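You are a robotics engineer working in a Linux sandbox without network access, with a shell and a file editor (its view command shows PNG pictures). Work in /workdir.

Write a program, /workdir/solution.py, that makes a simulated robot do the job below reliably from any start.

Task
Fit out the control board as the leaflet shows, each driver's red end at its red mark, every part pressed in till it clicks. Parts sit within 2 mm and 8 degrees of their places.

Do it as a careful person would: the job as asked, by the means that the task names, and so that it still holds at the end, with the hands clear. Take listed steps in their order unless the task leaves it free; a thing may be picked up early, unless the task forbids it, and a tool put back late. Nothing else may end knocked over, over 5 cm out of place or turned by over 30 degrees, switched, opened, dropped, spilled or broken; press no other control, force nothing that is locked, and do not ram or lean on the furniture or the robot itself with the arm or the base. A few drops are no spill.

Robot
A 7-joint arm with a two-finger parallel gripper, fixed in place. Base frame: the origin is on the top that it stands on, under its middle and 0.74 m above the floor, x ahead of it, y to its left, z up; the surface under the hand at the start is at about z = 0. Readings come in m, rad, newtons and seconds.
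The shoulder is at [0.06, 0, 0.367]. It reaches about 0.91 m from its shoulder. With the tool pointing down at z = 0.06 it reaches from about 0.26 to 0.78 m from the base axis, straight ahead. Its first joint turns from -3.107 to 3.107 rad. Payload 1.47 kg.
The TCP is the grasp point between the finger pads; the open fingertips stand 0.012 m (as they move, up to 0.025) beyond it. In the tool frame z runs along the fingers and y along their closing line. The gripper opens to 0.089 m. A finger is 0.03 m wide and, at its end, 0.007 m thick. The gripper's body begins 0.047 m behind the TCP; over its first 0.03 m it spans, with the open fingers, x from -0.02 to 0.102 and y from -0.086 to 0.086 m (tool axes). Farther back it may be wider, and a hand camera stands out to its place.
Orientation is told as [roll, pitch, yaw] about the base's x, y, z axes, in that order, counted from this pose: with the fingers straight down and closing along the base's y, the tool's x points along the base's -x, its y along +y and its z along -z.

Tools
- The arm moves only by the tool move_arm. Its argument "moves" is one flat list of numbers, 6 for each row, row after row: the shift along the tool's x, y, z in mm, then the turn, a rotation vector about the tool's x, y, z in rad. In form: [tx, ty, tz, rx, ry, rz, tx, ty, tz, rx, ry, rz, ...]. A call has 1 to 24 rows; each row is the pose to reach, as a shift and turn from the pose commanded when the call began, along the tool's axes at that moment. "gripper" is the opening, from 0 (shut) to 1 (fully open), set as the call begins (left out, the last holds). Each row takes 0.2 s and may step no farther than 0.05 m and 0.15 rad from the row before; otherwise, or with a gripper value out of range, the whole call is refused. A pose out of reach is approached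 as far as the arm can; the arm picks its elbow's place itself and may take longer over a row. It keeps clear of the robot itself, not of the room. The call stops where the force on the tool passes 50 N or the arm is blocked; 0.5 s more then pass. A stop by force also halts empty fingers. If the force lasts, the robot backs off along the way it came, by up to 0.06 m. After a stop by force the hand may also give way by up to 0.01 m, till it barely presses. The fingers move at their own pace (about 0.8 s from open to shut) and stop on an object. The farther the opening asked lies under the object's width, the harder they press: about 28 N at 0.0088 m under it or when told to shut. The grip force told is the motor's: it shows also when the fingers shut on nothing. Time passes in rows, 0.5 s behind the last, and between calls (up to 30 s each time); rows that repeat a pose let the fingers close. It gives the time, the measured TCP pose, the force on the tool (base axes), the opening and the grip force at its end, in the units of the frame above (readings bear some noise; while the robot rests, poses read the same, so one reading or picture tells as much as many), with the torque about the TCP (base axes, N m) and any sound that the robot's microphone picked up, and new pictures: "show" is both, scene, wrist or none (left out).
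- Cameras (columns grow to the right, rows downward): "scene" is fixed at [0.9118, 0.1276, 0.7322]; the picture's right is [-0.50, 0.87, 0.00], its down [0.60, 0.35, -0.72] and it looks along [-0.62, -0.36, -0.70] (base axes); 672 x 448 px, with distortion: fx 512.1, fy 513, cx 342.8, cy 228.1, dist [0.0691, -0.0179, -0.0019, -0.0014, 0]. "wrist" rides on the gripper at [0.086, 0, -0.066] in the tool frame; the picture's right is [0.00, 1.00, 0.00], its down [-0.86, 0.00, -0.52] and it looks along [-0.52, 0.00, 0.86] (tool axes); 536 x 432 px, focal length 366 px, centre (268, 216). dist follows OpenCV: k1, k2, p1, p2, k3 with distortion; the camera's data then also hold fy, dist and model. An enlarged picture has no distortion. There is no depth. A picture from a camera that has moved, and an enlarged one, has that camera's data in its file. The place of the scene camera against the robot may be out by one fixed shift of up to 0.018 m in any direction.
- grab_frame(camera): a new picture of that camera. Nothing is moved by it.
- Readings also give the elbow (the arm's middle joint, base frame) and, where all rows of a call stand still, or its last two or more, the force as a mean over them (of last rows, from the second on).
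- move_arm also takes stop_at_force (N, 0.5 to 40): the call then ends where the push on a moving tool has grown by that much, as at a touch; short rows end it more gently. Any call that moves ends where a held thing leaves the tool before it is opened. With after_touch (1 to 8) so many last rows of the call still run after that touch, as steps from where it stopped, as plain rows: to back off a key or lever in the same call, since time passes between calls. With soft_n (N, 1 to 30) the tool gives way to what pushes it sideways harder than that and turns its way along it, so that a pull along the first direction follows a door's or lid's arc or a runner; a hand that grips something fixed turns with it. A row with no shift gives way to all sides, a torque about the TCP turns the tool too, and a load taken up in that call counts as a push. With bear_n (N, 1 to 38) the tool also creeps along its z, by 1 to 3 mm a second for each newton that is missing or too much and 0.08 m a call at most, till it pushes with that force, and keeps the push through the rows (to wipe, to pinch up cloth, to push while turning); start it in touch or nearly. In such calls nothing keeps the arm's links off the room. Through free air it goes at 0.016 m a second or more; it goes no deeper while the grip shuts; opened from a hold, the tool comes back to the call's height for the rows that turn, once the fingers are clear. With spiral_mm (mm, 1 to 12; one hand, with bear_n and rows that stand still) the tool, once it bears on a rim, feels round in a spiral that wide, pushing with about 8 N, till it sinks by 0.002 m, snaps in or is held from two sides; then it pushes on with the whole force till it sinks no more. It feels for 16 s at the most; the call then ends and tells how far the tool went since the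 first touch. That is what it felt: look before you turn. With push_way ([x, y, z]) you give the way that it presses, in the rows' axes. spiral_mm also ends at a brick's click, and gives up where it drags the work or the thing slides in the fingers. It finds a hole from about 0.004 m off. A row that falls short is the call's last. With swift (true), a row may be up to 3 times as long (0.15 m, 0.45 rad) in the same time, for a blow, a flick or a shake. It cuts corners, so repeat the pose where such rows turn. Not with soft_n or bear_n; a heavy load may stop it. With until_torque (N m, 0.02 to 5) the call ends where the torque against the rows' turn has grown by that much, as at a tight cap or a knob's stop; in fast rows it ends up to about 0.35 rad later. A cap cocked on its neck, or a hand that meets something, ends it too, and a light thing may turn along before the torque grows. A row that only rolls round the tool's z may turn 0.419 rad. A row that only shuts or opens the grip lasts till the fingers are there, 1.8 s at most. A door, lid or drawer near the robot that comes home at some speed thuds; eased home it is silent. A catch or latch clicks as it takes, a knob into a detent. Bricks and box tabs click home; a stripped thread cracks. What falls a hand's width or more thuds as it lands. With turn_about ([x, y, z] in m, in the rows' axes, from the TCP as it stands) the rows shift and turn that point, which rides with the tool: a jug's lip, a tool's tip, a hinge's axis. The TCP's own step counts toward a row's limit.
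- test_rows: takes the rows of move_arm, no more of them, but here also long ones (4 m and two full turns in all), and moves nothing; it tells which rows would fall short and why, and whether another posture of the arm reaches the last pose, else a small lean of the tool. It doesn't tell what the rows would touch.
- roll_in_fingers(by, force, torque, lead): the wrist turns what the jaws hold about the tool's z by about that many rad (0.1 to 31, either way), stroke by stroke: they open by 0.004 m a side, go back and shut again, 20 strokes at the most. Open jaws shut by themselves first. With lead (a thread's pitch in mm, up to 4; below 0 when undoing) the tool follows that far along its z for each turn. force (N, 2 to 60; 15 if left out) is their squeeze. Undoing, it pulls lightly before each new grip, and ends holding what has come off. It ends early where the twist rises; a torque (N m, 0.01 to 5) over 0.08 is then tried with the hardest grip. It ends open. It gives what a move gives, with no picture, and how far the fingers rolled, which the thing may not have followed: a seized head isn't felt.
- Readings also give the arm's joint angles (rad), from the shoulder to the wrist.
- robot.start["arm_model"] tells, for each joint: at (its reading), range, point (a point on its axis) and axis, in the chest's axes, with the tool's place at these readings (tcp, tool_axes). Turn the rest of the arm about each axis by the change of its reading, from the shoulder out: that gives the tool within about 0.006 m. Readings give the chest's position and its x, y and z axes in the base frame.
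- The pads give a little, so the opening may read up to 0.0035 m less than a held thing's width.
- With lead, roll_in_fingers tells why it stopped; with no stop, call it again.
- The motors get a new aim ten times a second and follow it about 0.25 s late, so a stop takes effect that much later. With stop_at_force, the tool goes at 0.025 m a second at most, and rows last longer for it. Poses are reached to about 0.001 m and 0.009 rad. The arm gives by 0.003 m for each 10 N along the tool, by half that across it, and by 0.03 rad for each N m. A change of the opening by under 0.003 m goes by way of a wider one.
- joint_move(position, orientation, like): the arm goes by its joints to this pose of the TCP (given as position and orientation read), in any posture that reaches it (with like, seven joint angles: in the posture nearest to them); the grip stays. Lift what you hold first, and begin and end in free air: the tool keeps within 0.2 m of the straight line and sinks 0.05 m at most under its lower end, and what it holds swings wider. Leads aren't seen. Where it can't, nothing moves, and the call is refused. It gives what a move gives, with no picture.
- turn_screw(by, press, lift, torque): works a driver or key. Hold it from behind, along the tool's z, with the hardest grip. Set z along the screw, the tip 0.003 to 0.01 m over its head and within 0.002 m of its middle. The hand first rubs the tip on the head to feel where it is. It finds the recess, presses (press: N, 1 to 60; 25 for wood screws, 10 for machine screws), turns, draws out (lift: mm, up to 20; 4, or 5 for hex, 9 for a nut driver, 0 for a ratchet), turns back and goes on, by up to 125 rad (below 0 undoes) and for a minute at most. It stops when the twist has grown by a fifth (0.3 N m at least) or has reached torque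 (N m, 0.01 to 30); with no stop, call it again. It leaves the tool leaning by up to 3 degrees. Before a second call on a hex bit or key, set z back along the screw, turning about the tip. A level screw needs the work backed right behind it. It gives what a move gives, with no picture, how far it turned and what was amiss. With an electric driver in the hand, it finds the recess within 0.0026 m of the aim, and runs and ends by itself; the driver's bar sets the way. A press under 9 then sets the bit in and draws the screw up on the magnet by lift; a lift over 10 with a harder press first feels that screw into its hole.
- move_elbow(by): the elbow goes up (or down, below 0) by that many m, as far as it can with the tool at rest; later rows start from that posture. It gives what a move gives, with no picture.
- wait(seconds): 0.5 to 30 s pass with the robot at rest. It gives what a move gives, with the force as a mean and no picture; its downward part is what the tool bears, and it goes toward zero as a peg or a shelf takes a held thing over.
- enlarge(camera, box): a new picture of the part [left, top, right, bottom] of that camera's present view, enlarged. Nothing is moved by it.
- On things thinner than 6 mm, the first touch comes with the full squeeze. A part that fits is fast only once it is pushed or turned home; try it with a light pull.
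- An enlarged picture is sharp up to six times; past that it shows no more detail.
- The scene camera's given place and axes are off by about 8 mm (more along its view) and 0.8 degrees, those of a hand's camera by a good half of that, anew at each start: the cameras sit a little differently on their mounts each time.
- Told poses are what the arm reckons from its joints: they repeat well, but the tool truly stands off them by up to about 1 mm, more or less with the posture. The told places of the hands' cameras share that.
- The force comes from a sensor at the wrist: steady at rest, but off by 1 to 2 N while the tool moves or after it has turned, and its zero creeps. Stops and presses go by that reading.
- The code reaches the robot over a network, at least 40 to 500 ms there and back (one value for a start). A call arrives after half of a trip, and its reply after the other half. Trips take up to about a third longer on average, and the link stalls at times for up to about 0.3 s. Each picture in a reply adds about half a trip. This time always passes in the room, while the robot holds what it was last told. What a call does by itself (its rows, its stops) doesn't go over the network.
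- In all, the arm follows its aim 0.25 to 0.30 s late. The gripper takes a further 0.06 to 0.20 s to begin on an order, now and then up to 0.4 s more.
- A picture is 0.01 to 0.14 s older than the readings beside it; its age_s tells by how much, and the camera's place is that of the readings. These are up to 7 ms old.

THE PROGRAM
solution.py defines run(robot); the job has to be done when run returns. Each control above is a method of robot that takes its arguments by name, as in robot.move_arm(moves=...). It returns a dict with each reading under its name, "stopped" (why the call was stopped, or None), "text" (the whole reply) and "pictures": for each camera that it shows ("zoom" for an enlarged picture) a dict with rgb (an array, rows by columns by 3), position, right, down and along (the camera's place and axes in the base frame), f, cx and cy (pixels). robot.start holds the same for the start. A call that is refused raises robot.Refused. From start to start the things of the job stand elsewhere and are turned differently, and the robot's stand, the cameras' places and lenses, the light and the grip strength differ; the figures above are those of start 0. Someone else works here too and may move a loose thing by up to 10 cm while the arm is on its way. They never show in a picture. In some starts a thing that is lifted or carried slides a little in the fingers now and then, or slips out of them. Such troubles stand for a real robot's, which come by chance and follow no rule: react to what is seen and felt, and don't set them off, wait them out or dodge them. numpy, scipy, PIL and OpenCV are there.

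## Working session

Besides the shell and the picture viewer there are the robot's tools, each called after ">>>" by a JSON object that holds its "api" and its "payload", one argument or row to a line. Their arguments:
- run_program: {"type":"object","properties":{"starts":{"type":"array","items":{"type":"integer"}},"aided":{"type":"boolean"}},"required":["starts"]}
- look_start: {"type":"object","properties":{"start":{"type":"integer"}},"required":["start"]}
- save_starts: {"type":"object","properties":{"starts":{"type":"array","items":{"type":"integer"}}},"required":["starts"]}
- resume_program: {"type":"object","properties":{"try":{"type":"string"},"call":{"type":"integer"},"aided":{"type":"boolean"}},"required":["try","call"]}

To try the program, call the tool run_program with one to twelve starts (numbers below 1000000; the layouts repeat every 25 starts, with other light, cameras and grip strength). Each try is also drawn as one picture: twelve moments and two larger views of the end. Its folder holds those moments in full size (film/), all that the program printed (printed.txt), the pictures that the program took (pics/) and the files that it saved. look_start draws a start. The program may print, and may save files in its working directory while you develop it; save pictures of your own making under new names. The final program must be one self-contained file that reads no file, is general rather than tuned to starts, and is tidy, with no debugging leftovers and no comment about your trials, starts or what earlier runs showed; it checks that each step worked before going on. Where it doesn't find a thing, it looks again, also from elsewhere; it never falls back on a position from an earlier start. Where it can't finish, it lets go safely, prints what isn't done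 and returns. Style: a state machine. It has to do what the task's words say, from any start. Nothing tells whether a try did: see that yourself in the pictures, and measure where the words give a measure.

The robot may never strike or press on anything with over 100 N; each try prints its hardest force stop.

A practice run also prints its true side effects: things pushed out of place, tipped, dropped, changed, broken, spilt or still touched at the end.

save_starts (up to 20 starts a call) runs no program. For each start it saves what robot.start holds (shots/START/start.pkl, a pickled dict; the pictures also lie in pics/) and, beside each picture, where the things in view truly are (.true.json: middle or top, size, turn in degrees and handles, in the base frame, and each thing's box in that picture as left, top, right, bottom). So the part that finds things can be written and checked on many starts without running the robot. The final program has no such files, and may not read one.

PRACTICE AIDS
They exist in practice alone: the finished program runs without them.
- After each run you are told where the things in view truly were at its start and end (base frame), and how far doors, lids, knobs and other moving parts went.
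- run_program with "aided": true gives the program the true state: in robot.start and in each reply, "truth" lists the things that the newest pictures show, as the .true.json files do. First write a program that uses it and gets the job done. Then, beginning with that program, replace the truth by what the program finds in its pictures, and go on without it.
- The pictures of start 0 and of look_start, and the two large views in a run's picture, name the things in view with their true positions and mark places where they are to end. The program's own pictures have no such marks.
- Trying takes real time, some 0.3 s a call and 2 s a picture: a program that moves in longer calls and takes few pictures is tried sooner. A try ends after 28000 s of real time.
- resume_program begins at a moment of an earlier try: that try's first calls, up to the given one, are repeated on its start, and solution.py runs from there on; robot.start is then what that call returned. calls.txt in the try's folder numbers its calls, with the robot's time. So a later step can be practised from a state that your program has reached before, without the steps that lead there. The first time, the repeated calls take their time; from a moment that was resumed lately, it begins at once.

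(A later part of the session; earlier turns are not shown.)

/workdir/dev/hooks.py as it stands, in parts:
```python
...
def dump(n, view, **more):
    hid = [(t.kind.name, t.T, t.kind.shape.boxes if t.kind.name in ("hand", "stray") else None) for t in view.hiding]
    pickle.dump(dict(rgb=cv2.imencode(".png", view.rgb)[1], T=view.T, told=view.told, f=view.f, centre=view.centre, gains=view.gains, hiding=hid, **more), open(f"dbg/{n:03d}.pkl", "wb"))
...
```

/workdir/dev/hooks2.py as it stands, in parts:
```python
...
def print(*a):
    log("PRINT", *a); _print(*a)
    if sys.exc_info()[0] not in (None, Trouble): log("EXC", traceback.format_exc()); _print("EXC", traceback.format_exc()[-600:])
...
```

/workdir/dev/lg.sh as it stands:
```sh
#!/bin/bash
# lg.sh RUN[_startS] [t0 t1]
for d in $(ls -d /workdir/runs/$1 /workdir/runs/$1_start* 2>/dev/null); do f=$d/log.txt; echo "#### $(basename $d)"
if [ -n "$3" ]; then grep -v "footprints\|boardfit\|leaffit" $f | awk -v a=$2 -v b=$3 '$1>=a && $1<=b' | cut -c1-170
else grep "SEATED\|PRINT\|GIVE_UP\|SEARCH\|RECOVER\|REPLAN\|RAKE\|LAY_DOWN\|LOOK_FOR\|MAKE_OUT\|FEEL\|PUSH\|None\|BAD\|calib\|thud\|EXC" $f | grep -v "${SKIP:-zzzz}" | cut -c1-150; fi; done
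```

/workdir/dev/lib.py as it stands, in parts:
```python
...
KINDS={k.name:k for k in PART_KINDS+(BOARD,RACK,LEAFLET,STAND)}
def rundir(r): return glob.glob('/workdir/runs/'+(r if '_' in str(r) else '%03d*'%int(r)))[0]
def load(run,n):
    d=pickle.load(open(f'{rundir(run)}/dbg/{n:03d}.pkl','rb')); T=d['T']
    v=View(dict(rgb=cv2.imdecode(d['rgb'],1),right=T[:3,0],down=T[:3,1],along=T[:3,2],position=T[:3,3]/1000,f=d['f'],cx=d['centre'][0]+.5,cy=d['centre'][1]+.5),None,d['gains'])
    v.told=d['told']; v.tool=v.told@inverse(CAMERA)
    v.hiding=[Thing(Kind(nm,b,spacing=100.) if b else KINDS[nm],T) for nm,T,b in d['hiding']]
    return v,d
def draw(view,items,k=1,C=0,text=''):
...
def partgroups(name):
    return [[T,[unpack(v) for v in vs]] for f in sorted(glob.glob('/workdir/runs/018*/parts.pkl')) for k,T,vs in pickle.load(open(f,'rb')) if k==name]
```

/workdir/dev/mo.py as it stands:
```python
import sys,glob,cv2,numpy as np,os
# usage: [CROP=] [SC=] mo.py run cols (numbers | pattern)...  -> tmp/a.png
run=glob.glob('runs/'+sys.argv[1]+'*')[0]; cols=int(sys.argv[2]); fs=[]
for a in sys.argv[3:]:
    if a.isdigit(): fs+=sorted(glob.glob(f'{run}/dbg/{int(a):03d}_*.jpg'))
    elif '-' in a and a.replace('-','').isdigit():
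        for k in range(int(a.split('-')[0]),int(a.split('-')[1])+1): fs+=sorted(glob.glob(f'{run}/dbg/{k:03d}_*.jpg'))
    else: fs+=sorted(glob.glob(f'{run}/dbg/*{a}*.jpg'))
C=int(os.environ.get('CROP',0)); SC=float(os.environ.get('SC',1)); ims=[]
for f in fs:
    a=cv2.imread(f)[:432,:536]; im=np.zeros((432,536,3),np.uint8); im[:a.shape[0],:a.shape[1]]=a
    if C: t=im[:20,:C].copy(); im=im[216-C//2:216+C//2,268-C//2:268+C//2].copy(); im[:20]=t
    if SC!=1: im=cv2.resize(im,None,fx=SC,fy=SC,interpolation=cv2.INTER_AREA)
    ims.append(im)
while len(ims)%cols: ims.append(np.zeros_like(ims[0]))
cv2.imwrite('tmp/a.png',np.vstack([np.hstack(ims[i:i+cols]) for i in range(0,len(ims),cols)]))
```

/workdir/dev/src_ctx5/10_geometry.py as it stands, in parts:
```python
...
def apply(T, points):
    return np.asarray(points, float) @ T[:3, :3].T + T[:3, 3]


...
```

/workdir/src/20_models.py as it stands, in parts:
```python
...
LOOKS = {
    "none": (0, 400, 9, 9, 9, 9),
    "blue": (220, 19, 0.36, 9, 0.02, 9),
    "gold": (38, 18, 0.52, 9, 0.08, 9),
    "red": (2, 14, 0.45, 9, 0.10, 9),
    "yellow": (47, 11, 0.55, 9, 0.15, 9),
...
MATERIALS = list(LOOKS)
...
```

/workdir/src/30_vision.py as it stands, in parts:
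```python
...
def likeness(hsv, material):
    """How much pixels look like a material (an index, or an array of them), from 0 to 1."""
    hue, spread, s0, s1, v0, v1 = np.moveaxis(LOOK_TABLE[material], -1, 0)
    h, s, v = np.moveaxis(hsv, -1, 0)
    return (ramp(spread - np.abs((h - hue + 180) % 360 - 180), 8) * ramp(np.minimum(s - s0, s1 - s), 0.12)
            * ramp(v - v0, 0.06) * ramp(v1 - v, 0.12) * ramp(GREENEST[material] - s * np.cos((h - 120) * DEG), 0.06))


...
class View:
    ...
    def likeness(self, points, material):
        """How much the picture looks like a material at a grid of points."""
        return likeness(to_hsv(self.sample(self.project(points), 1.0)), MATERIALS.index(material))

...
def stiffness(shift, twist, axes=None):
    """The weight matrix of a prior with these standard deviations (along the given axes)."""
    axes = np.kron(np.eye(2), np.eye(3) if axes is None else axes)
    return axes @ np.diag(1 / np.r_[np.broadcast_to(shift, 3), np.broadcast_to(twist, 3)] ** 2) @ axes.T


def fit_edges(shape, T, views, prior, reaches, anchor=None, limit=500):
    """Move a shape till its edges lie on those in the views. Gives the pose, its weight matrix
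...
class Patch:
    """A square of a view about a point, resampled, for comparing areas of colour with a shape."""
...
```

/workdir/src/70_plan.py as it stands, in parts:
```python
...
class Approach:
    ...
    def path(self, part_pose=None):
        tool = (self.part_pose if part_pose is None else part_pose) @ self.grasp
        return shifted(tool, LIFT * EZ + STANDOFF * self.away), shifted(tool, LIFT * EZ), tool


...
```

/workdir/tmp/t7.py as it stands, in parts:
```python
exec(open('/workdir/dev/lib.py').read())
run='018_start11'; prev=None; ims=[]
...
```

>>> {"api": "run_program", "payload": {
  "starts": [8,11,21,12]
}}

```text
start 8: the program ran to its end; ended at 1107 s after 810 calls; force stops 0; side effects: none; picture: runs/019_start8/film.png
truly, at the start (base frame, m): axis driver middle [0.401, 0.492, 0.012], turned -105.0 degrees; extruder driver middle [0.314, 0.452, 0.012], turned 104.0 degrees; axis driver middle [0.323, 0.416, 0.012], turned 63.0 degrees; extruder driver middle [0.357, 0.465, 0.012], turned 89.0 degrees; axis driver middle [0.415, 0.368, 0.02], turned -90.0 degrees; firmware stick middle [0.415, 0.316, 0.027], turned -90.0 degrees; narrow terminal plug middle [0.433, 0.083, 0.01], turned 104.0 degrees; wide terminal plug middle [0.204, -0.134, 0.01], turned 57.0 degrees; blade fuse middle [0.431, -0.03, 0.002], turned -38.0 degrees; bed relay middle [0.433, 0.201, 0.012], turned 103.0 degrees; blade fuse middle [0.419, 0.246, 0.002], turned -24.0 degrees; module rack middle [0.415, 0.368, 0.008], turned -90.0 degrees; module rack middle [0.23, 0.475, 0.008], turned -90.0 degrees; control board leaflet middle [0.565, 0.259, 0.133], turned -91.0 degrees; output pulley middle [0.25, 0.665, 0.007], turned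 -90.0 degrees
truly, at the end (base frame, m): axis driver middle [0.297, 0.23, 0.025], turned -90.0 degrees; extruder driver middle [0.297, 0.201, 0.025], turned -90.0 degrees; axis driver middle [0.297, 0.288, 0.025], turned -90.0 degrees; extruder driver middle [0.297, 0.172, 0.025], turned -90.0 degrees; axis driver middle [0.297, 0.259, 0.025], turned -90.0 degrees; firmware stick middle [0.26, 0.172, 0.036], turned 90.0 degrees; narrow terminal plug middle [0.234, 0.213, 0.025], turned -90.0 degrees; wide terminal plug middle [0.234, 0.285, 0.024], turned -90.0 degrees; narrow terminal plug middle [0.234, 0.246, 0.024], turned -90.0 degrees; blade fuse middle [0.264, 0.255, 0.024], turned 90.0 degrees; bed relay middle [0.235, 0.175, 0.025], turned -90.0 degrees; blade fuse middle [0.264, 0.288, 0.024], turned -90.0 degrees; control board leaflet middle [0.565, 0.259, 0.133], turned -91.0 degrees; module rack middle [0.415, 0.368, 0.008], turned -90.0 degrees; module rack middle [0.34, -0.005, 0.008], turned -90.0 degrees; module rack middle [0.23, -0.015, 0.008], turned -90.0 degrees
Trouble: the arm did not get through (the held thing left the tool; the commanded pose is now the measured one).
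Trouble: the part has slipped out of the fingers.
All parts are fitted.

start 11: the program ran to its end; ended at 791 s after 581 calls; force stops 0; side effects: none; picture: runs/019_start11/film.png
truly, at the start (base frame, m): axis driver middle [0.227, 0.23, 0.012], turned -147.0 degrees; extruder driver middle [0.219, -0.115, 0.012], turned -153.0 degrees; axis driver middle [0.267, -0.047, 0.012], turned 78.0 degrees; extruder driver middle [0.283, 0.152, 0.012], turned 44.0 degrees; axis driver middle [0.248, 0.133, 0.012], turned 93.0 degrees; firmware stick middle [0.28, 0.029, 0.027], turned -47.0 degrees; narrow terminal plug middle [0.56, -0.31, 0.01], turned 149.0 degrees; wide terminal plug middle [0.296, -0.207, 0.01], turned 126.0 degrees; narrow terminal plug middle [0.497, -0.238, 0.01], turned -91.0 degrees; blade fuse middle [0.519, -0.182, 0.002], turned -162.0 degrees; bed relay middle [0.374, -0.468, 0.012], turned -123.0 degrees; blade fuse middle [0.655, -0.393, 0.002], turned -66.0 degrees; control board leaflet middle [0.624, -0.021, 0.133], turned -58.0 degrees; module rack middle [0.527, -0.343, 0.008], turned -45.0 degrees; module rack middle [0.597, -0.258, 0.008], turned -45.0 degrees
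truly, at the end (base frame, m): axis driver middle [0.401, -0.122, 0.025], turned -45.0 degrees; extruder driver middle [0.421, -0.143, 0.025], turned -45.0 degrees; axis driver middle [0.36, -0.081, 0.025], turned -45.0 degrees; extruder driver middle [0.442, -0.163, 0.025], turned -45.0 degrees; axis driver middle [0.38, -0.102, 0.025], turned -45.0 degrees; firmware stick middle [0.416, -0.19, 0.036], turned -45.0 degrees; narrow terminal plug middle [0.368, -0.179, 0.024], turned -45.0 degrees; wide terminal plug middle [0.317, -0.128, 0.024], turned -45.0 degrees; narrow terminal plug middle [0.345, -0.156, 0.024], turned -45.0 degrees; blade fuse middle [0.361, -0.129, 0.024], turned 135.0 degrees; bed relay middle [0.396, -0.205, 0.025], turned -45.0 degrees; blade fuse middle [0.337, -0.105, 0.024], turned 135.0 degrees; control board leaflet middle [0.624, -0.021, 0.133], turned -58.0 degrees; module rack middle [0.527, -0.343, 0.008], turned -45.0 degrees; module rack middle [0.597, -0.258, 0.008], turned -45.0 degrees
Trouble: the part is no longer between the fingers.
All parts are fitted.

start 21: the program ran to its end; ended at 830 s after 574 calls; force stops 0; side effects: none; picture: runs/019_start21/film.png
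truly, at the start (base frame, m): axis driver middle [0.26, -0.085, 0.012], turned -143.0 degrees; extruder driver middle [0.319, -0.151, 0.012], turned 15.0 degrees; axis driver middle [0.301, -0.236, 0.012], turned -91.0 degrees; extruder driver middle [0.342, 0.206, 0.012], turned 139.0 degrees; axis driver middle [0.363, 0.083, 0.02], turned -55.0 degrees; firmware stick middle [0.393, 0.04, 0.027], turned -55.0 degrees; narrow terminal plug middle [0.641, -0.347, 0.01], turned -135.0 degrees; wide terminal plug middle [0.37, -0.254, 0.01], turned -146.0 degrees; narrow terminal plug middle [0.616, -0.523, 0.007], turned -60.0 degrees; blade fuse middle [0.593, -0.148, 0.002], turned 103.0 degrees; bed relay middle [0.564, -0.106, 0.012], turned 10.0 degrees; blade fuse middle [0.753, -0.24, 0.002], turned 158.0 degrees; control board leaflet middle [0.633, 0.055, 0.133], turned -44.0 degrees; module rack middle [0.286, -0.032, 0.008], turned -45.0 degrees; module rack middle [0.363, 0.083, 0.008], turned -55.0 degrees
truly, at the end (base frame, m): axis driver middle [0.486, -0.137, 0.025], turned -45.0 degrees; extruder driver middle [0.527, -0.178, 0.025], turned -45.0 degrees; axis driver middle [0.466, -0.117, 0.025], turned -45.0 degrees; extruder driver middle [0.548, -0.199, 0.025], turned -45.0 degrees; axis driver middle [0.507, -0.158, 0.025], turned -45.0 degrees; firmware stick middle [0.522, -0.225, 0.036], turned 135.0 degrees; narrow terminal plug middle [0.451, -0.191, 0.024], turned -45.0 degrees; wide terminal plug middle [0.423, -0.164, 0.024], turned -45.0 degrees; narrow terminal plug middle [0.474, -0.215, 0.024], turned -45.0 degrees; blade fuse middle [0.467, -0.165, 0.024], turned 135.0 degrees; bed relay middle [0.502, -0.241, 0.025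], turned -45.0 degrees; blade fuse middle [0.443, -0.14, 0.024], turned -45.0 degrees; control board leaflet middle [0.633, 0.055, 0.133], turned -44.0 degrees; module rack middle [0.704, -0.294, 0.008], turned -45.0 degrees; module rack middle [0.54, -0.453, 0.008], turned -66.0 degrees
All parts are fitted.

start 12: the program ran to its end; ended at 820 s after 541 calls; force stops 0; side effects: none; picture: runs/019_start12/film.png
truly, at the start (base frame, m): axis driver middle [0.229, 0.068, 0.02], turned -58.0 degrees; extruder driver middle [0.257, 0.024, 0.02], turned 122.0 degrees; axis driver middle [0.223, -0.048, 0.012], turned 165.0 degrees; extruder driver middle [0.269, 0.263, 0.012], turned -50.0 degrees; axis driver middle [0.385, 0.047, 0.012], turned -107.0 degrees; firmware stick middle [0.423, 0.086, 0.027], turned -41.0 degrees; narrow terminal plug middle [0.633, -0.081, 0.01], turned -85.0 degrees; wide terminal plug middle [0.804, -0.174, 0.01], turned 106.0 degrees; narrow terminal plug middle [0.532, 0.025, 0.01], turned 96.0 degrees; blade fuse middle [0.497, -0.138, 0.015], turned -123.0 degrees; bed relay middle [0.579, -0.003, 0.012], turned -10.0 degrees; blade fuse middle [0.464, -0.239, 0.002], turned 90.0 degrees; module rack middle [0.384, 0.12, 0.008], turned -41.0 degrees; control board leaflet middle [0.682, 0.1, 0.133], turned -42.0 degrees; module rack middle [0.257, 0.024, 0.008], turned -58.0 degrees; module rack middle [0.668, -0.188, 0.008], turned -45.0 degrees
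truly, at the end (base frame, m): axis driver middle [0.472, -0.052, 0.025], turned -45.0 degrees; extruder driver middle [0.513, -0.093, 0.025], turned -45.0 degrees; axis driver middle [0.451, -0.031, 0.025], turned -45.0 degrees; extruder driver middle [0.492, -0.072, 0.025], turned -45.0 degrees; axis driver middle [0.431, -0.011, 0.025], turned -45.0 degrees; firmware stick middle [0.487, -0.119, 0.036], turned -45.0 degrees; narrow terminal plug middle [0.439, -0.109, 0.024], turned -45.0 degrees; wide terminal plug middle [0.388, -0.058, 0.024], turned -45.0 degrees; narrow terminal plug middle [0.415, -0.085, 0.024], turned -45.0 degrees; blade fuse middle [0.432, -0.058, 0.024], turned -45.0 degrees; bed relay middle [0.467, -0.134, 0.025], turned -45.0 degrees; blade fuse middle [0.408, -0.034, 0.024], turned -45.0 degrees; control board leaflet middle [0.682, 0.1, 0.133], turned -42.0 degrees; module rack middle [0.597, -0.272, 0.008], turned -45.0 degrees; module rack middle [0.668, -0.188, 0.008], turned -45.0 degrees
All parts are fitted.
```

```bash
cd /workdir; ls runs/019_start8 runs/019_start8/film | head -40; SKIP=SEATED dev/lg.sh 019; grep -h "CLICK" runs/019*/log.txt | cut -c7-100 | sort -k2,3 | awk '{print}' 
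```

```text
runs/019_start8:
calls.txt
dbg
film
film.png
log.txt
pics
printed.txt
solution.py

runs/019_start8/film:
00_0s.png
01_39s.png
02_87s.png
03_125s.png
04_179s.png
05_260s.png
06_408s.png
07_558s.png
08_725s.png
09_849s.png
10_992s.png
11_1107s.png
#### 019_start11
   25 calib True (381.5 -141.7 -0.0) yaw -44.9 tilt 0.1 [-0.23  0.8  -1.55  5.72  4.66 -7.3 ]
  178 PRINT Trouble: the part is no longer between the fingers.
  178 == RECOVER Y t138
  421 == REPLAN 20 A t387
  453 == REPLAN 20 A t425
  517 == REPLAN 10 A t515
  684 == REPLAN USB t761
  706 PRINT All parts are fitted.
#### 019_start12
   26 calib True (452.3 -71.1 -0.5) yaw -44.9 tilt 0.1 [ 2.88 -3.29 -0.16  2.2   5.83 -8.62]
  383 == SEARCH E1 t310
  494 == REPLAN 20 A t444
  564 == REPLAN 10 A t537
  603 == REPLAN HOT END t587
  750 PRINT All parts are fitted.
#### 019_start21
   26 calib True (487.4 -177.3 -0.5) yaw -45.0 tilt 0.0 [-1.45 -1.49  3.11 -1.95 -9.02 -2.72]
  403 == REPLAN 20 A t379
  437   plan red fuse None 1.0s
  437 == RAKE 10 A t411
  485 == REPLAN 10 A t487
  556 == REPLAN FAN t587
  581 == REPLAN FAN t624
  711 PRINT All parts are fitted.
#### 019_start8
   26 calib True (270.5 230.4 -0.7) yaw -89.9 tilt 0.0 [ 0.72  2.39 -3.32 -3.12 -5.27  4.81]
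  253 == REPLAN Z t204
  338 PRINT Trouble: the arm did not get through (the held thing left the tool; the commanded pose is now the measured one).
  338 == RECOVER E1 t294
  339 == LOOK_FOR_IT E1 t295
  404 PRINT Trouble: the part has slipped out of the fingers.
  404 == RECOVER 20 A t363
  404 == LOOK_FOR_IT 20 A t364
  466 == REPLAN 20 A t440
  479 == FEEL 20 A t456
  486 == REPLAN 20 A t462
  497 == FEEL 20 A t475
  504 == REPLAN 20 A t481
  519 == FEEL 20 A t495
  532 == FEEL 20 A t507
  539 == REPLAN 20 A t512
  543   plan yellow fuse None 2.6s
  544   plan yellow fuse None 1.3s
  544 == LAY_DOWN 20 A t514
  555 == LOOK_FOR_IT 20 A t534
  630   plan red fuse None 1.1s
  630 == RAKE 10 A t632
  711 == REPLAN HOT END t761
  860 == REPLAN RELAY t993
  947 PRINT All parts are fitted.
CLICK 10 A cam -90 [0.15 0.54 -0.40 | 0.6 0.1 0.1] pokes 0
CLICK 10 A cam 90 [-0.03 -1.01 -0.62 | 0.2 0.2 -0.2] pokes 0
CLICK 10 A cam 90 [-0.63 -0.48 -0.54 | -0.3 0.1 0.2] pokes 0
CLICK 10 A cam 90 [0.33 0.04 0.26 | -0.9 -0.0 -0.1] pokes 0
CLICK 20 A cam -89 [0.48 0.94 -0.10 | -0.3 0.1 0.3] pokes 0
CLICK 20 A cam -90 [0.45 0.78 -0.09 | 0.6 0.0 -0.0] pokes 0
CLICK 20 A cam 90 [-0.58 -0.54 -0.12 | -0.3 -0.2 0.3] pokes 0
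CLICK 20 A cam 90 [0.18 -0.59 -0.06 | -0.2 -0.2 0.1] pokes 0
CLICK 24 V IN cam -90 [-0.52 -0.07 -0.42 | -0.5 0.2 -0.0] pokes 0
CLICK 24 V IN cam -91 [0.01 0.02 0.09 | -0.1 -0.1 -0.0] pokes 0
CLICK 24 V IN cam 1 [-0.77 0.49 -0.36 | -0.1 0.3 0.0] pokes 0
CLICK 24 V IN cam 179 [0.18 -0.43 -0.23 | -0.3 -0.2 -0.0] pokes 0
CLICK E0 cam -1 [-0.31 -0.40 0.37 | -0.0 -0.0 -0.1] pokes 0
CLICK E0 cam -179 [0.19 0.34 -0.09 | 0.0 -0.4 0.0] pokes 0
CLICK E0 cam -179 [0.32 0.39 0.11 | 0.1 -0.0 0.1] pokes 0
CLICK E0 cam -90 [-0.22 -0.41 0.70 | 0.2 -0.2 -0.1] pokes 0
CLICK E1 cam -1 [-0.51 -0.08 0.00 | -0.3 0.3 -0.0] pokes 0
CLICK E1 cam -1 [-0.62 -0.19 0.39 | -0.1 0.1 0.2] pokes 0
CLICK E1 cam -179 [0.32 0.30 0.04 | -0.2 -0.1 0.2] pokes 0
CLICK E1 cam -179 [0.34 0.48 0.53 | 0.2 -0.0 -0.0] pokes 0
CLICK FAN cam -1 [-1.31 0.06 -0.57 | -0.1 0.1 0.1] pokes 0
CLICK FAN cam -1 [-1.50 -0.47 -0.11 | -0.2 -0.3 -0.2] pokes 0
CLICK FAN cam -180 [0.34 -0.22 -0.79 | -0.2 0.3 0.2] pokes 0
CLICK FAN cam -180 [0.71 0.33 -1.03 | 0.1 0.3 -0.0] pokes 0
CLICK HOT END cam -90 [-0.23 0.88 -1.04 | 0.2 0.3 0.2] pokes 0
CLICK HOT END cam -90 [-0.31 -0.06 -0.54 | -0.1 0.0 0.2] pokes 0
CLICK HOT END cam 89 [-0.03 -0.88 -0.35 | -0.3 0.1 -0.1] pokes 0
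CLICK HOT END cam 91 [-0.24 -0.15 0.09 | -0.3 -0.1 0.4] pokes 0
CLICK RELAY cam -0 [-0.08 0.48 -0.26 | -0.2 -0.2 -0.4] pokes 0
CLICK RELAY cam -0 [-0.30 -0.53 0.32 | 0.1 0.1 0.1] pokes 0
CLICK RELAY cam -180 [0.12 -0.22 -0.02 | -0.4 1.1 -0.3] pokes 0
CLICK RELAY cam 1 [-0.43 0.21 -0.27 | -0.3 0.2 0.4] pokes 0
CLICK USB cam -180 [-0.14 -0.56 1.94 | -0.4 -0.0 0.1] pokes 0
CLICK USB cam 1 [-0.08 0.28 0.75 | 0.1 0.3 0.1] pokes 0
CLICK USB cam 179 [-0.24 -0.36 0.39 | 0.1 -0.5 -0.1] pokes 0
CLICK USB cam 180 [0.16 0.59 -0.46 | -0.3 0.8 0.2] pokes 0
CLICK X cam -90 [-0.41 1.01 0.31 | 0.1 0.1 0.2] pokes 0
CLICK X cam -90 [-0.54 0.45 -0.01 | 0.1 0.1 0.2] pokes 0
CLICK X cam 90 [-0.07 0.04 0.34 | -0.2 -0.0 -0.2] pokes 0
CLICK X cam 90 [-0.22 -0.63 0.27 | -0.1 0.2 0.3] pokes 0
CLICK Y cam -1 [-0.22 -0.11 0.45 | -0.3 -0.0 0.0] pokes 0
CLICK Y cam -179 [0.20 -0.26 0.13 | -0.1 -0.2 0.2] pokes 0
CLICK Y cam -179 [0.39 0.10 0.01 | -0.1 -0.5 -0.2] pokes 0
CLICK Y cam -179 [0.43 0.58 0.20 | 0.0 0.2 -0.2] pokes 0
CLICK Z cam -1 [-1.02 -0.62 -0.14 | -0.4 0.0 0.3] pokes 0
CLICK Z cam -179 [0.06 -0.39 0.62 | 0.1 -0.9 -0.1] pokes 0
CLICK Z cam -179 [0.08 0.48 0.37 | 0.0 -0.1 0.2] pokes 0
CLICK Z cam 90 [-0.24 -0.29 0.23 | 0.1 0.0 -0.1] pokes 0
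```

```bash
cd /workdir; dev/lg.sh 019_start8 392 612 | grep -v "board here\|fingers 0.0" | cut -c1-150
```

```text
#### 019_start8
  396   refit #105 q 0.93 s 0.91 [0.60 0.26 -0.25 | 0.6 -0.3 0.1]
  398   refit #106 q 0.93 s 0.92 [-0.21 0.20 -0.16 | 0.0 -0.1 -0.2]
  403    ! t362 [429.  -33.9  77.3] F [ 0.1  0.1 -0.4] stopped in row 5: the held thing left the tool; the commanded pose is now the measured one
  403 == BRING 20 A t362
  404 PRINT Trouble: the part has slipped out of the fingers.
  404 == RECOVER 20 A t363
  404 == LOOK_FOR_IT 20 A t364
  410   #107 id yellow fuse mid [408.8  -7.8   2.2] yaw -41 tilt 87 q 0.92 s 0.91 (free 0.93 0.92 low -0.4) rest d 333 2.4s
  410 #108 scan: loose 7 racks 4 strays 7
  412 #109 scan: loose 7 racks 4 strays 7
  412 == INSPECT 20 A t372
  417   #110 id yellow fuse mid [408.8  -7.3   2.1] yaw -41 tilt 87 q 0.90 s 0.87 (free 0.91 0.89 low -0.4) rest d 172 2.8s
  417 #111 scan: loose 7 racks 4 strays 7
  419   plan yellow fuse w19.0 slant 4>4 final False to [406. 440.  17.] grip [-6.1  0.  26. ] 2.4s
  419 == REACH 20 A t375
  425   refit #112 q 0.93 s 0.93 [-0.22 -0.78 -0.20 | 0.3 -0.1 0.0]
  426   refit #113 q 0.67 s 0.91 [-0.31 -0.04 -0.18 | -0.3 -0.1 -0.1]
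  431 == BRING 20 A t395
  432   grip #114 q 0.48 s 0.85  change [-0.89 -0.95 -0.23 | 0.2 -1.4 -0.0] w 19.2 
  439   grip #115 q 0.55 s 0.91  change [-0.37 0.00 0.36 | 0.1 -0.7 -0.1] w 19.2 
  439 == SET_DOWN 20 A t402
  444    ! t408 [400.2 446.1  41.9] F [-0.1 -0.2  0.6] stopped in row 10: force
  446 == INSPECT 20 A t412
  449   #116 id yellow fuse mid [403.7 442.9  17.2] yaw -136 tilt 87 q 0.93 s 0.93 (free 0.92 0.93 low 14.8) rest d 174 1.8s
  449 #117 scan: loose 7 racks 4 strays 7
  450   plan yellow fuse w19.0 slant 64>22 final True to [264. 254.  20.] grip [ 2.4  0.  30.9] 0.7s
  450 == REACH 20 A t414
  454   refit #118 q 0.93 s 0.93 [-0.12 -0.42 -0.60 | -0.2 -0.2 0.0]
  455   refit #119 q 0.84 s 0.93 [0.07 0.31 -0.26 | -0.1 -0.0 -0.1]
  459 == BRING 20 A t434
  459   grip #120 q 0.82 s 0.88  change [-0.09 -0.01 0.36 | 0.2 0.6 -0.2] w 18.8 
  466   grip #122 q 0.58 s 0.78  change [-1.44 -0.39 -2.24 | 0.1 -29.9 0.2] w 18.8 
  466 == REPLAN 20 A t440
  467   plan yellow fuse w19.0 slant -1>7 final True to [264. 254.  20.] grip [ 1.3 -0.3 28.9] 0.7s
  467 == BRING 20 A t440
  468   grip #123 q 0.53 s 0.79  change [0.37 0.47 0.14 | -0.2 0.2 0.1] w 18.8 
  471   grip #124 q 0.83 s 0.76  change [0.23 -0.01 -0.18 | 0.1 0.4 -0.2] w 18.8 
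  475 == ALIGN 20 A t451
  476   grip #127 q 0.83 s 0.74  change [0.15 -0.01 -0.16 | 0.1 -0.3 -0.0] w 18.8 OFF [0.13 0.14 10.06 | -0.4 -0.0 -0.2]
  476 == PRESS 20 A t451
  477    PRESS 4 at [0.63 0.24 8.74 | -0.4 -0.1 -0.1] w 18.8
  479    PRESS 7 at [1.03 -0.69 6.73 | -0.4 -0.1 -0.1] w 18.8
  479 == FEEL 20 A t456
  480   grip #128 q 0.86 s 0.77  change [-0.54 -0.00 -0.27 | 0.2 -2.1 -0.1] w 18.8 OFF [0.68 -1.56 6.82 | -2.7 -0.0 -0.1]
  482 == ALIGN 20 A t459
  484   grip #131 q 0.83 s 0.73  change [-0.10 -0.05 -0.04 | 0.1 -0.7 -0.0] w 18.8 OFF [-0.13 -1.79 9.47 | -1.0 0.2 -0.2]
  485   grip #132 q 0.84 s 0.73  change [-0.50 -0.03 0.08 | -0.0 -2.8 0.1] w 18.8 OFF [-0.23 -1.63 9.62 | -3.1 -0.1 0.0]
  486   grip #133 q 0.86 s 0.74  change [-0.14 0.01 -0.03 | -0.2 -0.8 0.2] w 18.8 OFF [-0.32 -1.79 9.53 | -1.1 -0.1 -0.3]
  486 == REPLAN 20 A t462
  487   plan yellow fuse w19.0 slant -1>13 final True to [264. 254.  20.] grip [ 0.8  0.  28.5] 0.6s
  487 == BRING 20 A t464
  488   grip #134 q 0.81 s 0.69  change [-0.08 0.04 -0.12 | -0.0 -1.0 -0.1] w 18.8 
  489   grip #135 q 0.82 s 0.71  change [0.04 -0.03 -0.12 | -0.1 -0.5 0.1] w 18.8 
  493 == ALIGN 20 A t470
  494   grip #138 q 0.84 s 0.73  change [-0.01 -0.01 0.08 | 0.1 0.2 -0.1] w 18.8 OFF [-0.39 0.09 9.36 | 0.2 -0.0 0.4]
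  495   grip #139 q 0.83 s 0.72  change [-0.06 -0.02 0.05 | -0.1 -0.1 0.1] w 18.8 OFF [-0.29 -0.28 8.81 | 0.1 -0.1 -0.2]
  495 == PRESS 20 A t471
  496    PRESS 4 at [-0.33 0.10 8.95 | 0.2 -0.1 -0.1] w 18.8
  497    PRESS 7 at [0.47 -0.36 6.83 | 0.1 -0.1 -0.1] w 18.8
  497 == FEEL 20 A t475
  498   grip #140 q 0.86 s 0.80  change [-0.82 0.01 -0.20 | 0.2 -2.7 -0.2] w 18.8 OFF [0.12 -1.64 7.11 | -2.6 0.0 0.1]
  501    ! t478 [274.  254.5  57.2] F [0.7 0.2 0.3] stopped in row 1: force
  501 == ALIGN 20 A t479
  503   grip #143 q 0.83 s 0.72  change [0.02 0.00 -0.02 | 0.0 -0.2 -0.0] w 18.8 OFF [0.02 -1.96 10.89 | -0.5 -0.2 -0.1]
  504   grip #144 q 0.82 s 0.71  change [-0.74 -0.04 -0.11 | -0.1 -4.1 0.0] w 18.8 OFF [0.21 -1.64 10.66 | -3.1 -0.2 -0.1]
  504 == REPLAN 20 A t481
  505   plan yellow fuse w19.0 slant -1>21 final True to [264. 254.  20.] grip [-0.9 -0.  28. ] 0.6s
  505 == BRING 20 A t483
  506   grip #145 q 0.78 s 0.65  change [0.05 0.08 -0.10 | -0.1 -0.2 0.1] w 18.8 
  508   grip #146 q 0.81 s 0.71  change [0.05 -0.05 -0.02 | 0.2 -0.1 -0.1] w 18.8 
  512 == ALIGN 20 A t489
  513   grip #149 q 0.83 s 0.78  change [0.10 -0.00 -1.18 | -0.1 -5.1 0.1] w 18.8 OFF [0.12 -1.06 10.98 | -5.2 0.2 -0.1]
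  515   grip #150 q 0.88 s 0.84  change [0.63 0.00 -0.71 | 0.1 -0.4 -0.0] w 18.8 OFF [0.51 -1.84 10.89 | -0.4 -0.1 -0.0]
  516   grip #151 q 0.86 s 0.79  change [0.03 -0.00 0.01 | 0.0 0.2 -0.0] w 18.8 OFF [0.64 -1.89 10.30 | -0.2 -0.2 0.0]
  517   grip #152 q 0.88 s 0.83  change [0.01 0.00 -0.01 | 0.0 0.0 -0.0] w 18.8 OFF [0.63 -1.98 10.30 | -0.1 -0.1 0.0]
  518 == PRESS 20 A t493
  519    PRESS 4 at [0.63 -1.22 10.08 | -0.2 -0.2 0.1] w 18.8
  519 == FEEL 20 A t495
  520   grip #153 q 0.89 s 0.84  change [-0.02 -0.00 0.02 | -0.0 -0.0 0.0] w 18.8 OFF [0.32 -2.09 9.94 | -0.3 -0.2 -0.0]
  522 == ALIGN 20 A t498
  524   grip #156 q 0.89 s 0.83  change [0.02 0.00 -0.03 | 0.0 0.0 0.0] w 18.8 OFF [0.40 -1.81 10.14 | -0.1 0.0 -0.1]
  525   grip #157 q 0.89 s 0.86  change [-0.01 -0.00 0.01 | 0.0 -0.0 0.0] w 18.8 OFF [0.11 -1.75 10.16 | -0.3 0.0 -0.2]
  527   grip #158 q 0.88 s 0.82  change [0.01 0.00 -0.01 | 0.0 -0.0 0.0] w 18.8 OFF [0.12 -1.76 10.08 | -0.3 0.0 -0.2]
  528   grip #159 q 0.88 s 0.82  change [0.02 0.00 -0.03 | 0.0 -0.0 0.0] w 18.8 OFF [0.12 -1.75 10.11 | -0.4 0.0 -0.2]
  529    ! t503 [277.7 254.6  53.4] F [0.5 1.2 0.4] stopped in row 1: force
  529 == PRESS 20 A t504
  530    PRESS 4 at [0.52 -1.27 10.21 | 0.3 0.0 -0.1] w 18.8
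  532    PRESS 7 at [0.52 -1.52 9.89 | 0.2 0.0 -0.1] w 18.8
  532 == FEEL 20 A t507
  535   grip #161 q 0.85 s 0.77  change [2.15 0.02 -2.28 | -0.0 0.3 0.1] w 18.8 OFF [0.03 -1.36 12.69 | 0.5 -0.1 -0.3]
  537    ! t511 [277.7 254.2  54. ] F [ 1.2  0.7 -0.9] stopped in row 3: force
  538 == ALIGN 20 A t512
  539   grip #164 q 0.87 s 0.82  change [0.76 0.01 -0.85 | 0.0 -0.5 0.0] w 18.8 OFF [-0.82 -1.18 15.94 | -0.3 -0.1 0.1]
  539 == REPLAN 20 A t512
  543   plan yellow fuse None 2.6s
  544   plan yellow fuse None 1.3s
  544 == LAY_DOWN 20 A t514
  554    ! t530 [481.  -74.5  38. ] F [0.  0.1 0.1] stopped in row 2: force
  555 == LOOK_FOR_IT 20 A t534
  559   #165 id yellow fuse mid [483.6 -77.    2.2] yaw 46 tilt 87 q 0.92 s 0.92 (free 0.92 0.92 low -0.4) rest d 331 1.9s
  559 #166 scan: loose 7 racks 4 strays 7
  561 #167 scan: loose 7 racks 4 strays 7
  561 == INSPECT 20 A t542
  565   #168 id yellow fuse mid [482.8 -76.7   2.1] yaw -134 tilt 87 q 0.90 s 0.87 (free 0.92 0.88 low -0.3) rest d 172 1.6s
  565 #169 scan: loose 7 racks 4 strays 7
  567   plan yellow fuse w19.0 slant 4>4 final False to [405. 440.  17.] grip [ 6.1  0.  26. ] 1.4s
  567 == REACH 20 A t546
  569   refit #170 q 0.92 s 0.87 [0.24 0.11 -0.22 | 0.5 0.3 0.1]
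  571   refit #171 q 0.92 s 0.93 [-0.00 0.04 -0.08 | -0.2 -0.1 -0.0]
  574 == BRING 20 A t562
  575   grip #172 q 0.87 s 0.83  change [-0.29 -0.31 0.12 | 0.3 0.8 -0.1] w 18.8 
  582   grip #173 q 0.88 s 0.89  change [-0.10 -0.04 0.10 | 0.1 -0.2 0.1] w 18.8 
  582 == SET_DOWN 20 A t571
  585    ! t577 [399.4 445.9  42.4] F [-0.1 -0.3  0.2] stopped in row 10: force
  586 == INSPECT 20 A t580
  590   #174 id yellow fuse mid [403.7 441.8  17.1] yaw 45 tilt 87 q 0.86 s 0.86 (free 0.88 0.86 low 13.7) rest d 172 2.6s
  591 #175 scan: loose 7 racks 4 strays 7
  592   plan yellow fuse w19.0 slant 64>22 final True to [264. 254.  20.] grip [ 2.4  0.  30.9] 0.9s
  592 == REACH 20 A t583
  594   refit #176 q 0.93 s 0.94 [-0.74 0.05 -0.54 | -0.2 -0.4 -0.0]
  596   refit #177 q 0.87 s 0.92 [0.14 0.27 -0.04 | -0.2 -0.1 0.0]
  599 == BRING 20 A t600
  599   grip #178 q 0.83 s 0.91  change [0.01 0.44 0.40 | 0.3 0.7 -0.4] w 19.2 
  603   grip #179 q 0.62 s 0.92  change [0.07 0.08 -0.00 | -0.1 1.0 0.0] w 19.2 
  607 == ALIGN 20 A t610
  608   grip #182 q 0.46 s 0.91  change [-0.17 -0.01 0.25 | -0.1 1.0 -0.1] w 19.2 OFF [0.53 -0.22 8.66 | -1.1 0.2 0.2]
  609   grip #183 q 0.48 s 0.92  change [-0.01 -0.01 0.08 | -0.0 0.9 -0.1] w 19.2 OFF [0.12 -0.78 7.69 | -0.9 -0.1 -0.2]
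  610   grip #184 q 0.50 s 0.90  change [-0.05 -0.00 0.02 | -0.1 -0.3 0.0] w 19.2 OFF [-0.70 -0.55 8.13 | 0.4 0.1 0.1]
  611   grip #185 q 0.51 s 0.90  change [0.00 0.00 -0.00 | -0.0 -0.1 -0.1] w 19.2 OFF [-0.03 0.04 7.90 | -0.2 0.1 0.1]
  611 == PRESS 20 A t613
```

```bash
cd /workdir; python3 dev/mo.py 019_start8 3 120 121 122 127 128 140 153 161 183
```

```text
(no output)
```

View /workdir/tmp/a.png

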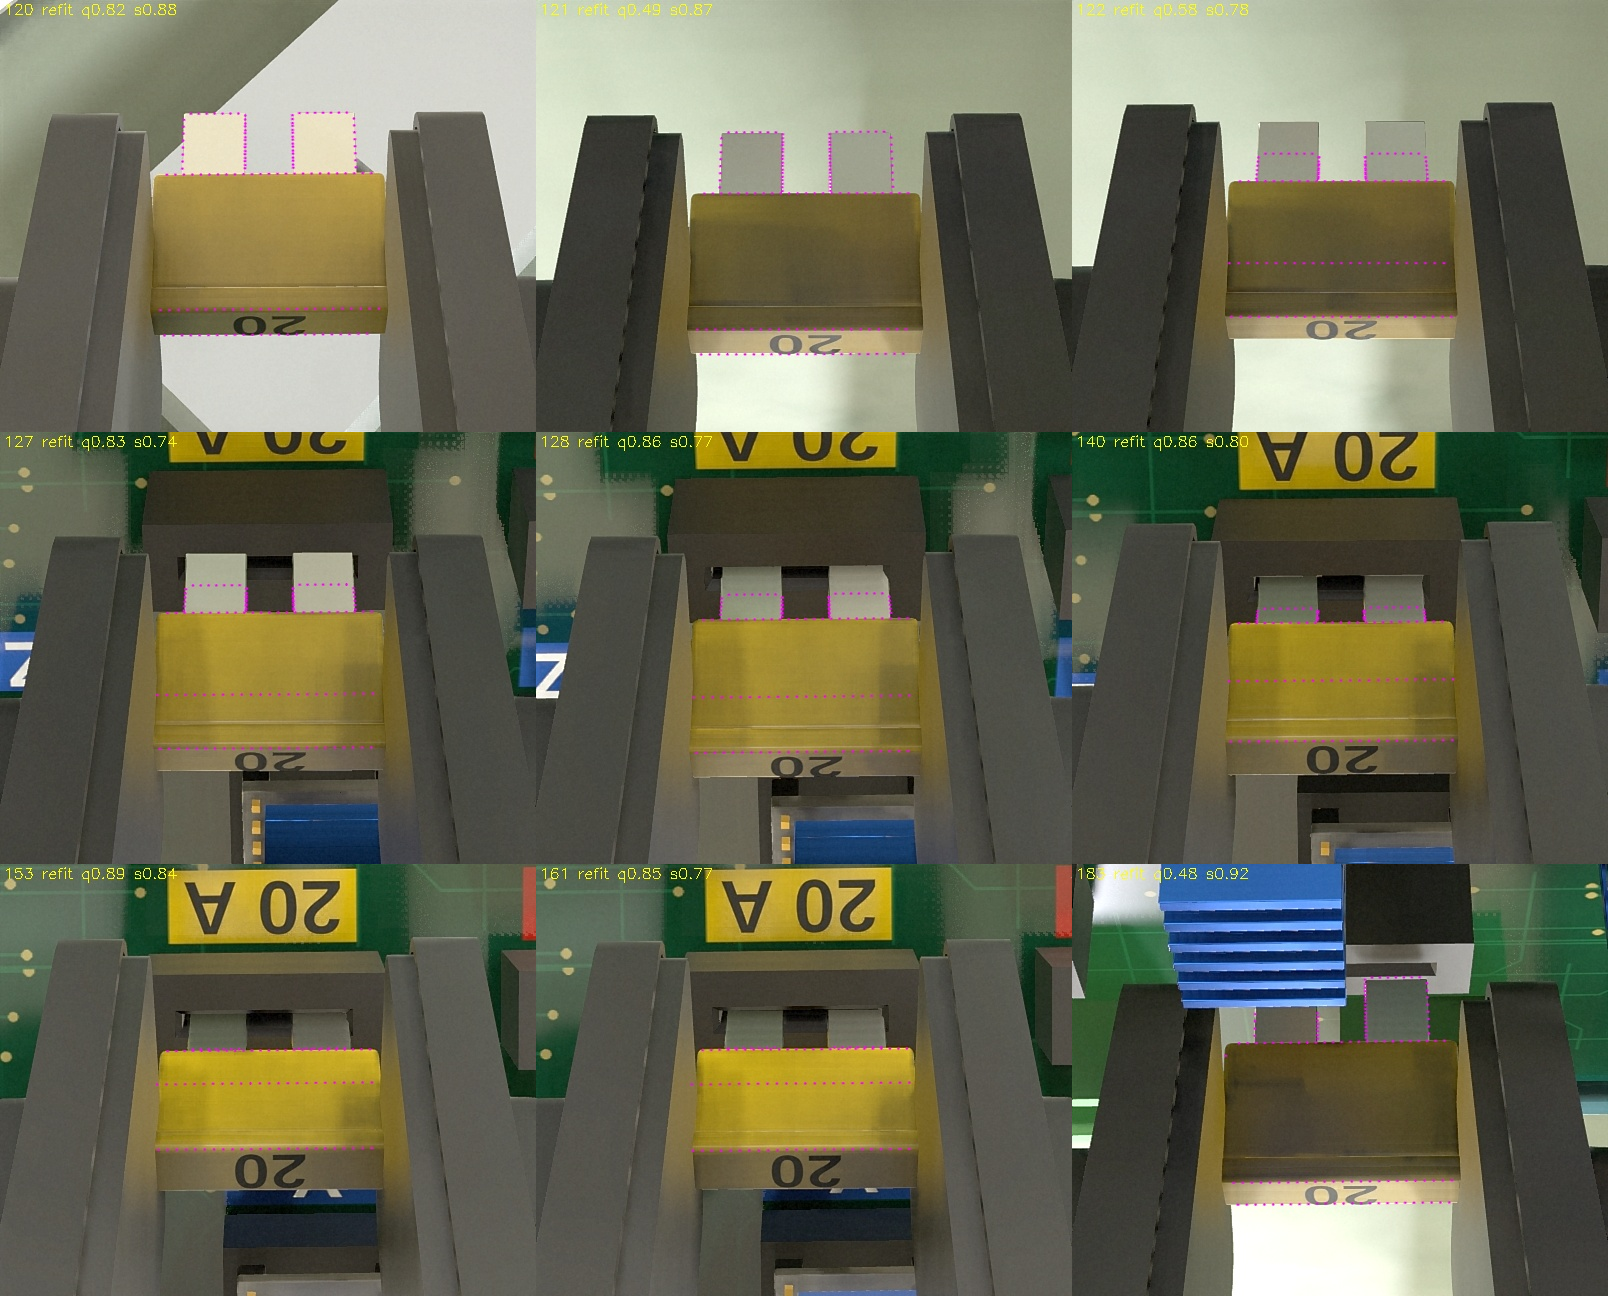

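```bash
cd /workdir; export OMP_NUM_THREADS=1 OPENBLAS_NUM_THREADS=1; cat > tmp/t8.py <<'E'
exec(open('/workdir/dev/lib.py').read())
import collections
# colour statistics of own-colour cells for well-supported fits
st=collections.defaultdict(list)
for run in sorted(glob.glob('runs/019*'))+sorted(glob.glob('runs/018*')):
    run=os.path.basename(run)
    fs=sorted(glob.glob(rundir(run)+'/dbg/*_refit.jpg'))[::2]
    for f in fs:
        v,d=load(run,int(os.path.basename(f)[:3])); k=KINDS[d['kind']]
        if fit_edges(k.shape,d['pose'],[v],stiffness(1,.02),(.3,),limit=200)[2]<0.78: continue
        p=Patch(v,apply(d['pose'],k.shape.middle),k.shape.radius+3,0.6); w,l=p.draw(k.shape,d['pose'])
        for m in set(k.shape.material):
            mask=cv2.erode(((l==m)&p.usable[w]).astype('u1'),np.ones((3,3),'u1'))>0
            if mask.sum()>10: st[k.name,MATERIALS[m]].append(p.hsv[w][mask][::3])
pickle.dump(dict(st),open('tmp/st.pkl','wb'))
for (k,m),x in sorted(st.items()):
    lk=[likeness(a,MATERIALS.index(m)).mean() for a in x]; x=np.concatenate(x); h=(x[:,0]-LOOKS[m][0]+180)%360-180+LOOKS[m][0]
    print('%-16s %-7s n%3d'%(k,m,len(lk)),'like',np.percentile(lk,[3,20,50]).round(2),'h',np.percentile(h,[3,15,50,85,97]).round(),'s',np.percentile(x[:,1],[3,15,50,85]).round(2),'v',np.percentile(x[:,2],[3,15,50,97]).round(2))
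E
python3 tmp/t8.py
```

```text
axis driver      black   n  7 like [0.74 1.   1.  ] h [51. 55. 66. 74. 80.] s [0.11 0.14 0.21 0.25] v [0.07 0.07 0.09 0.11]
axis driver      blue    n 87 like [1. 1. 1.] h [215. 217. 220. 223. 230.] s [0.69 0.76 0.82 0.88] v [0.14 0.28 0.41 0.75]
axis driver      red     n 31 like [0.42 0.72 0.75] h [-29.   1.   6.  14.  43.] s [0.1  0.4  0.71 0.77] v [0.17 0.35 0.54 0.85]
axis driver      white   n 82 like [0.   0.   0.18] h [36. 38. 43. 49. 54.] s [0.06 0.11 0.2  0.3 ] v [0.22 0.3  0.49 0.88]
extruder driver  black   n 42 like [0.   0.34 0.59] h [33. 37. 47. 70. 99.] s [0.09 0.16 0.27 0.7 ] v [0.07 0.1  0.14 0.28]
extruder driver  gold    n 42 like [0.41 0.98 1.  ] h [26. 34. 37. 43. 52.] s [0.3  0.8  0.88 0.93] v [0.2  0.34 0.53 1.06]
extruder driver  red     n 16 like [0.21 0.58 0.76] h [ 4.  5.  9. 18. 40.] s [0.22 0.43 0.76 0.86] v [0.27 0.35 0.57 0.91]
narrow plug      black   n 32 like [0.05 0.46 0.74] h [37. 42. 48. 58. 74.] s [0.02 0.05 0.16 0.34] v [0.03 0.05 0.12 0.31]
narrow plug      green   n 35 like [0.62 0.66 0.76] h [ 94. 101. 111. 118. 120.] s [0.18 0.4  0.5  0.56] v [0.15 0.2  0.28 0.75]
narrow plug      metal   n  3 like [1. 1. 1.] h [62. 65. 72. 82. 88.] s [0.18 0.19 0.24 0.26] v [0.17 0.22 0.27 0.49]
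red fuse         metal   n 27 like [1. 1. 1.] h [ 28.  40.  46.  84. 100.] s [0.11 0.14 0.23 0.28] v [0.13 0.35 0.55 0.95]
red fuse         red     n 30 like [0.54 0.73 0.89] h [-8.  5.  7. 12. 18.] s [0.31 0.5  0.69 0.8 ] v [0.12 0.2  0.42 0.87]
relay            black   n 22 like [0.04 0.18 0.79] h [38. 41. 45. 49. 54.] s [0.05 0.12 0.16 0.36] v [0.05 0.07 0.16 0.34]
relay            orange  n 22 like [0.48 0.56 0.71] h [22. 23. 25. 26. 29.] s [0.44 0.51 0.79 0.85] v [0.2  0.29 0.59 1.15]
stick            metal   n  6 like [0.73 1.   1.  ] h [ 80.  84. 110. 127. 133.] s [0.07 0.07 0.15 0.41] v [0.2  0.21 0.39 0.61]
stick            purple  n 19 like [0.55 0.63 0.73] h [272. 275. 280. 353. 388.] s [0.17 0.23 0.39 0.52] v [0.1  0.16 0.26 0.66]
wide plug        black   n 14 like [0.15 0.42 1.  ] h [38. 43. 49. 56. 63.] s [0.05 0.1  0.13 0.33] v [0.03 0.05 0.12 0.22]
wide plug        green   n 14 like [0.66 0.7  1.  ] h [ 95. 104. 119. 121. 124.] s [0.37 0.45 0.49 0.53] v [0.16 0.24 0.43 0.89]
wide plug        metal   n  4 like [1. 1. 1.] h [ 65.  69.  95. 122. 129.] s [0.1  0.11 0.15 0.28] v [0.17 0.25 0.33 0.41]
yellow fuse      metal   n 36 like [1. 1. 1.] h [ 42.  44.  46.  82. 103.] s [0.12 0.15 0.22 0.29] v [0.27 0.37 0.59 0.98]
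yellow fuse      yellow  n 45 like [0.37 0.8  0.97] h [41. 43. 46. 48. 50.] s [0.38 0.57 0.78 0.87] v [0.2  0.28 0.52 1.09]
```

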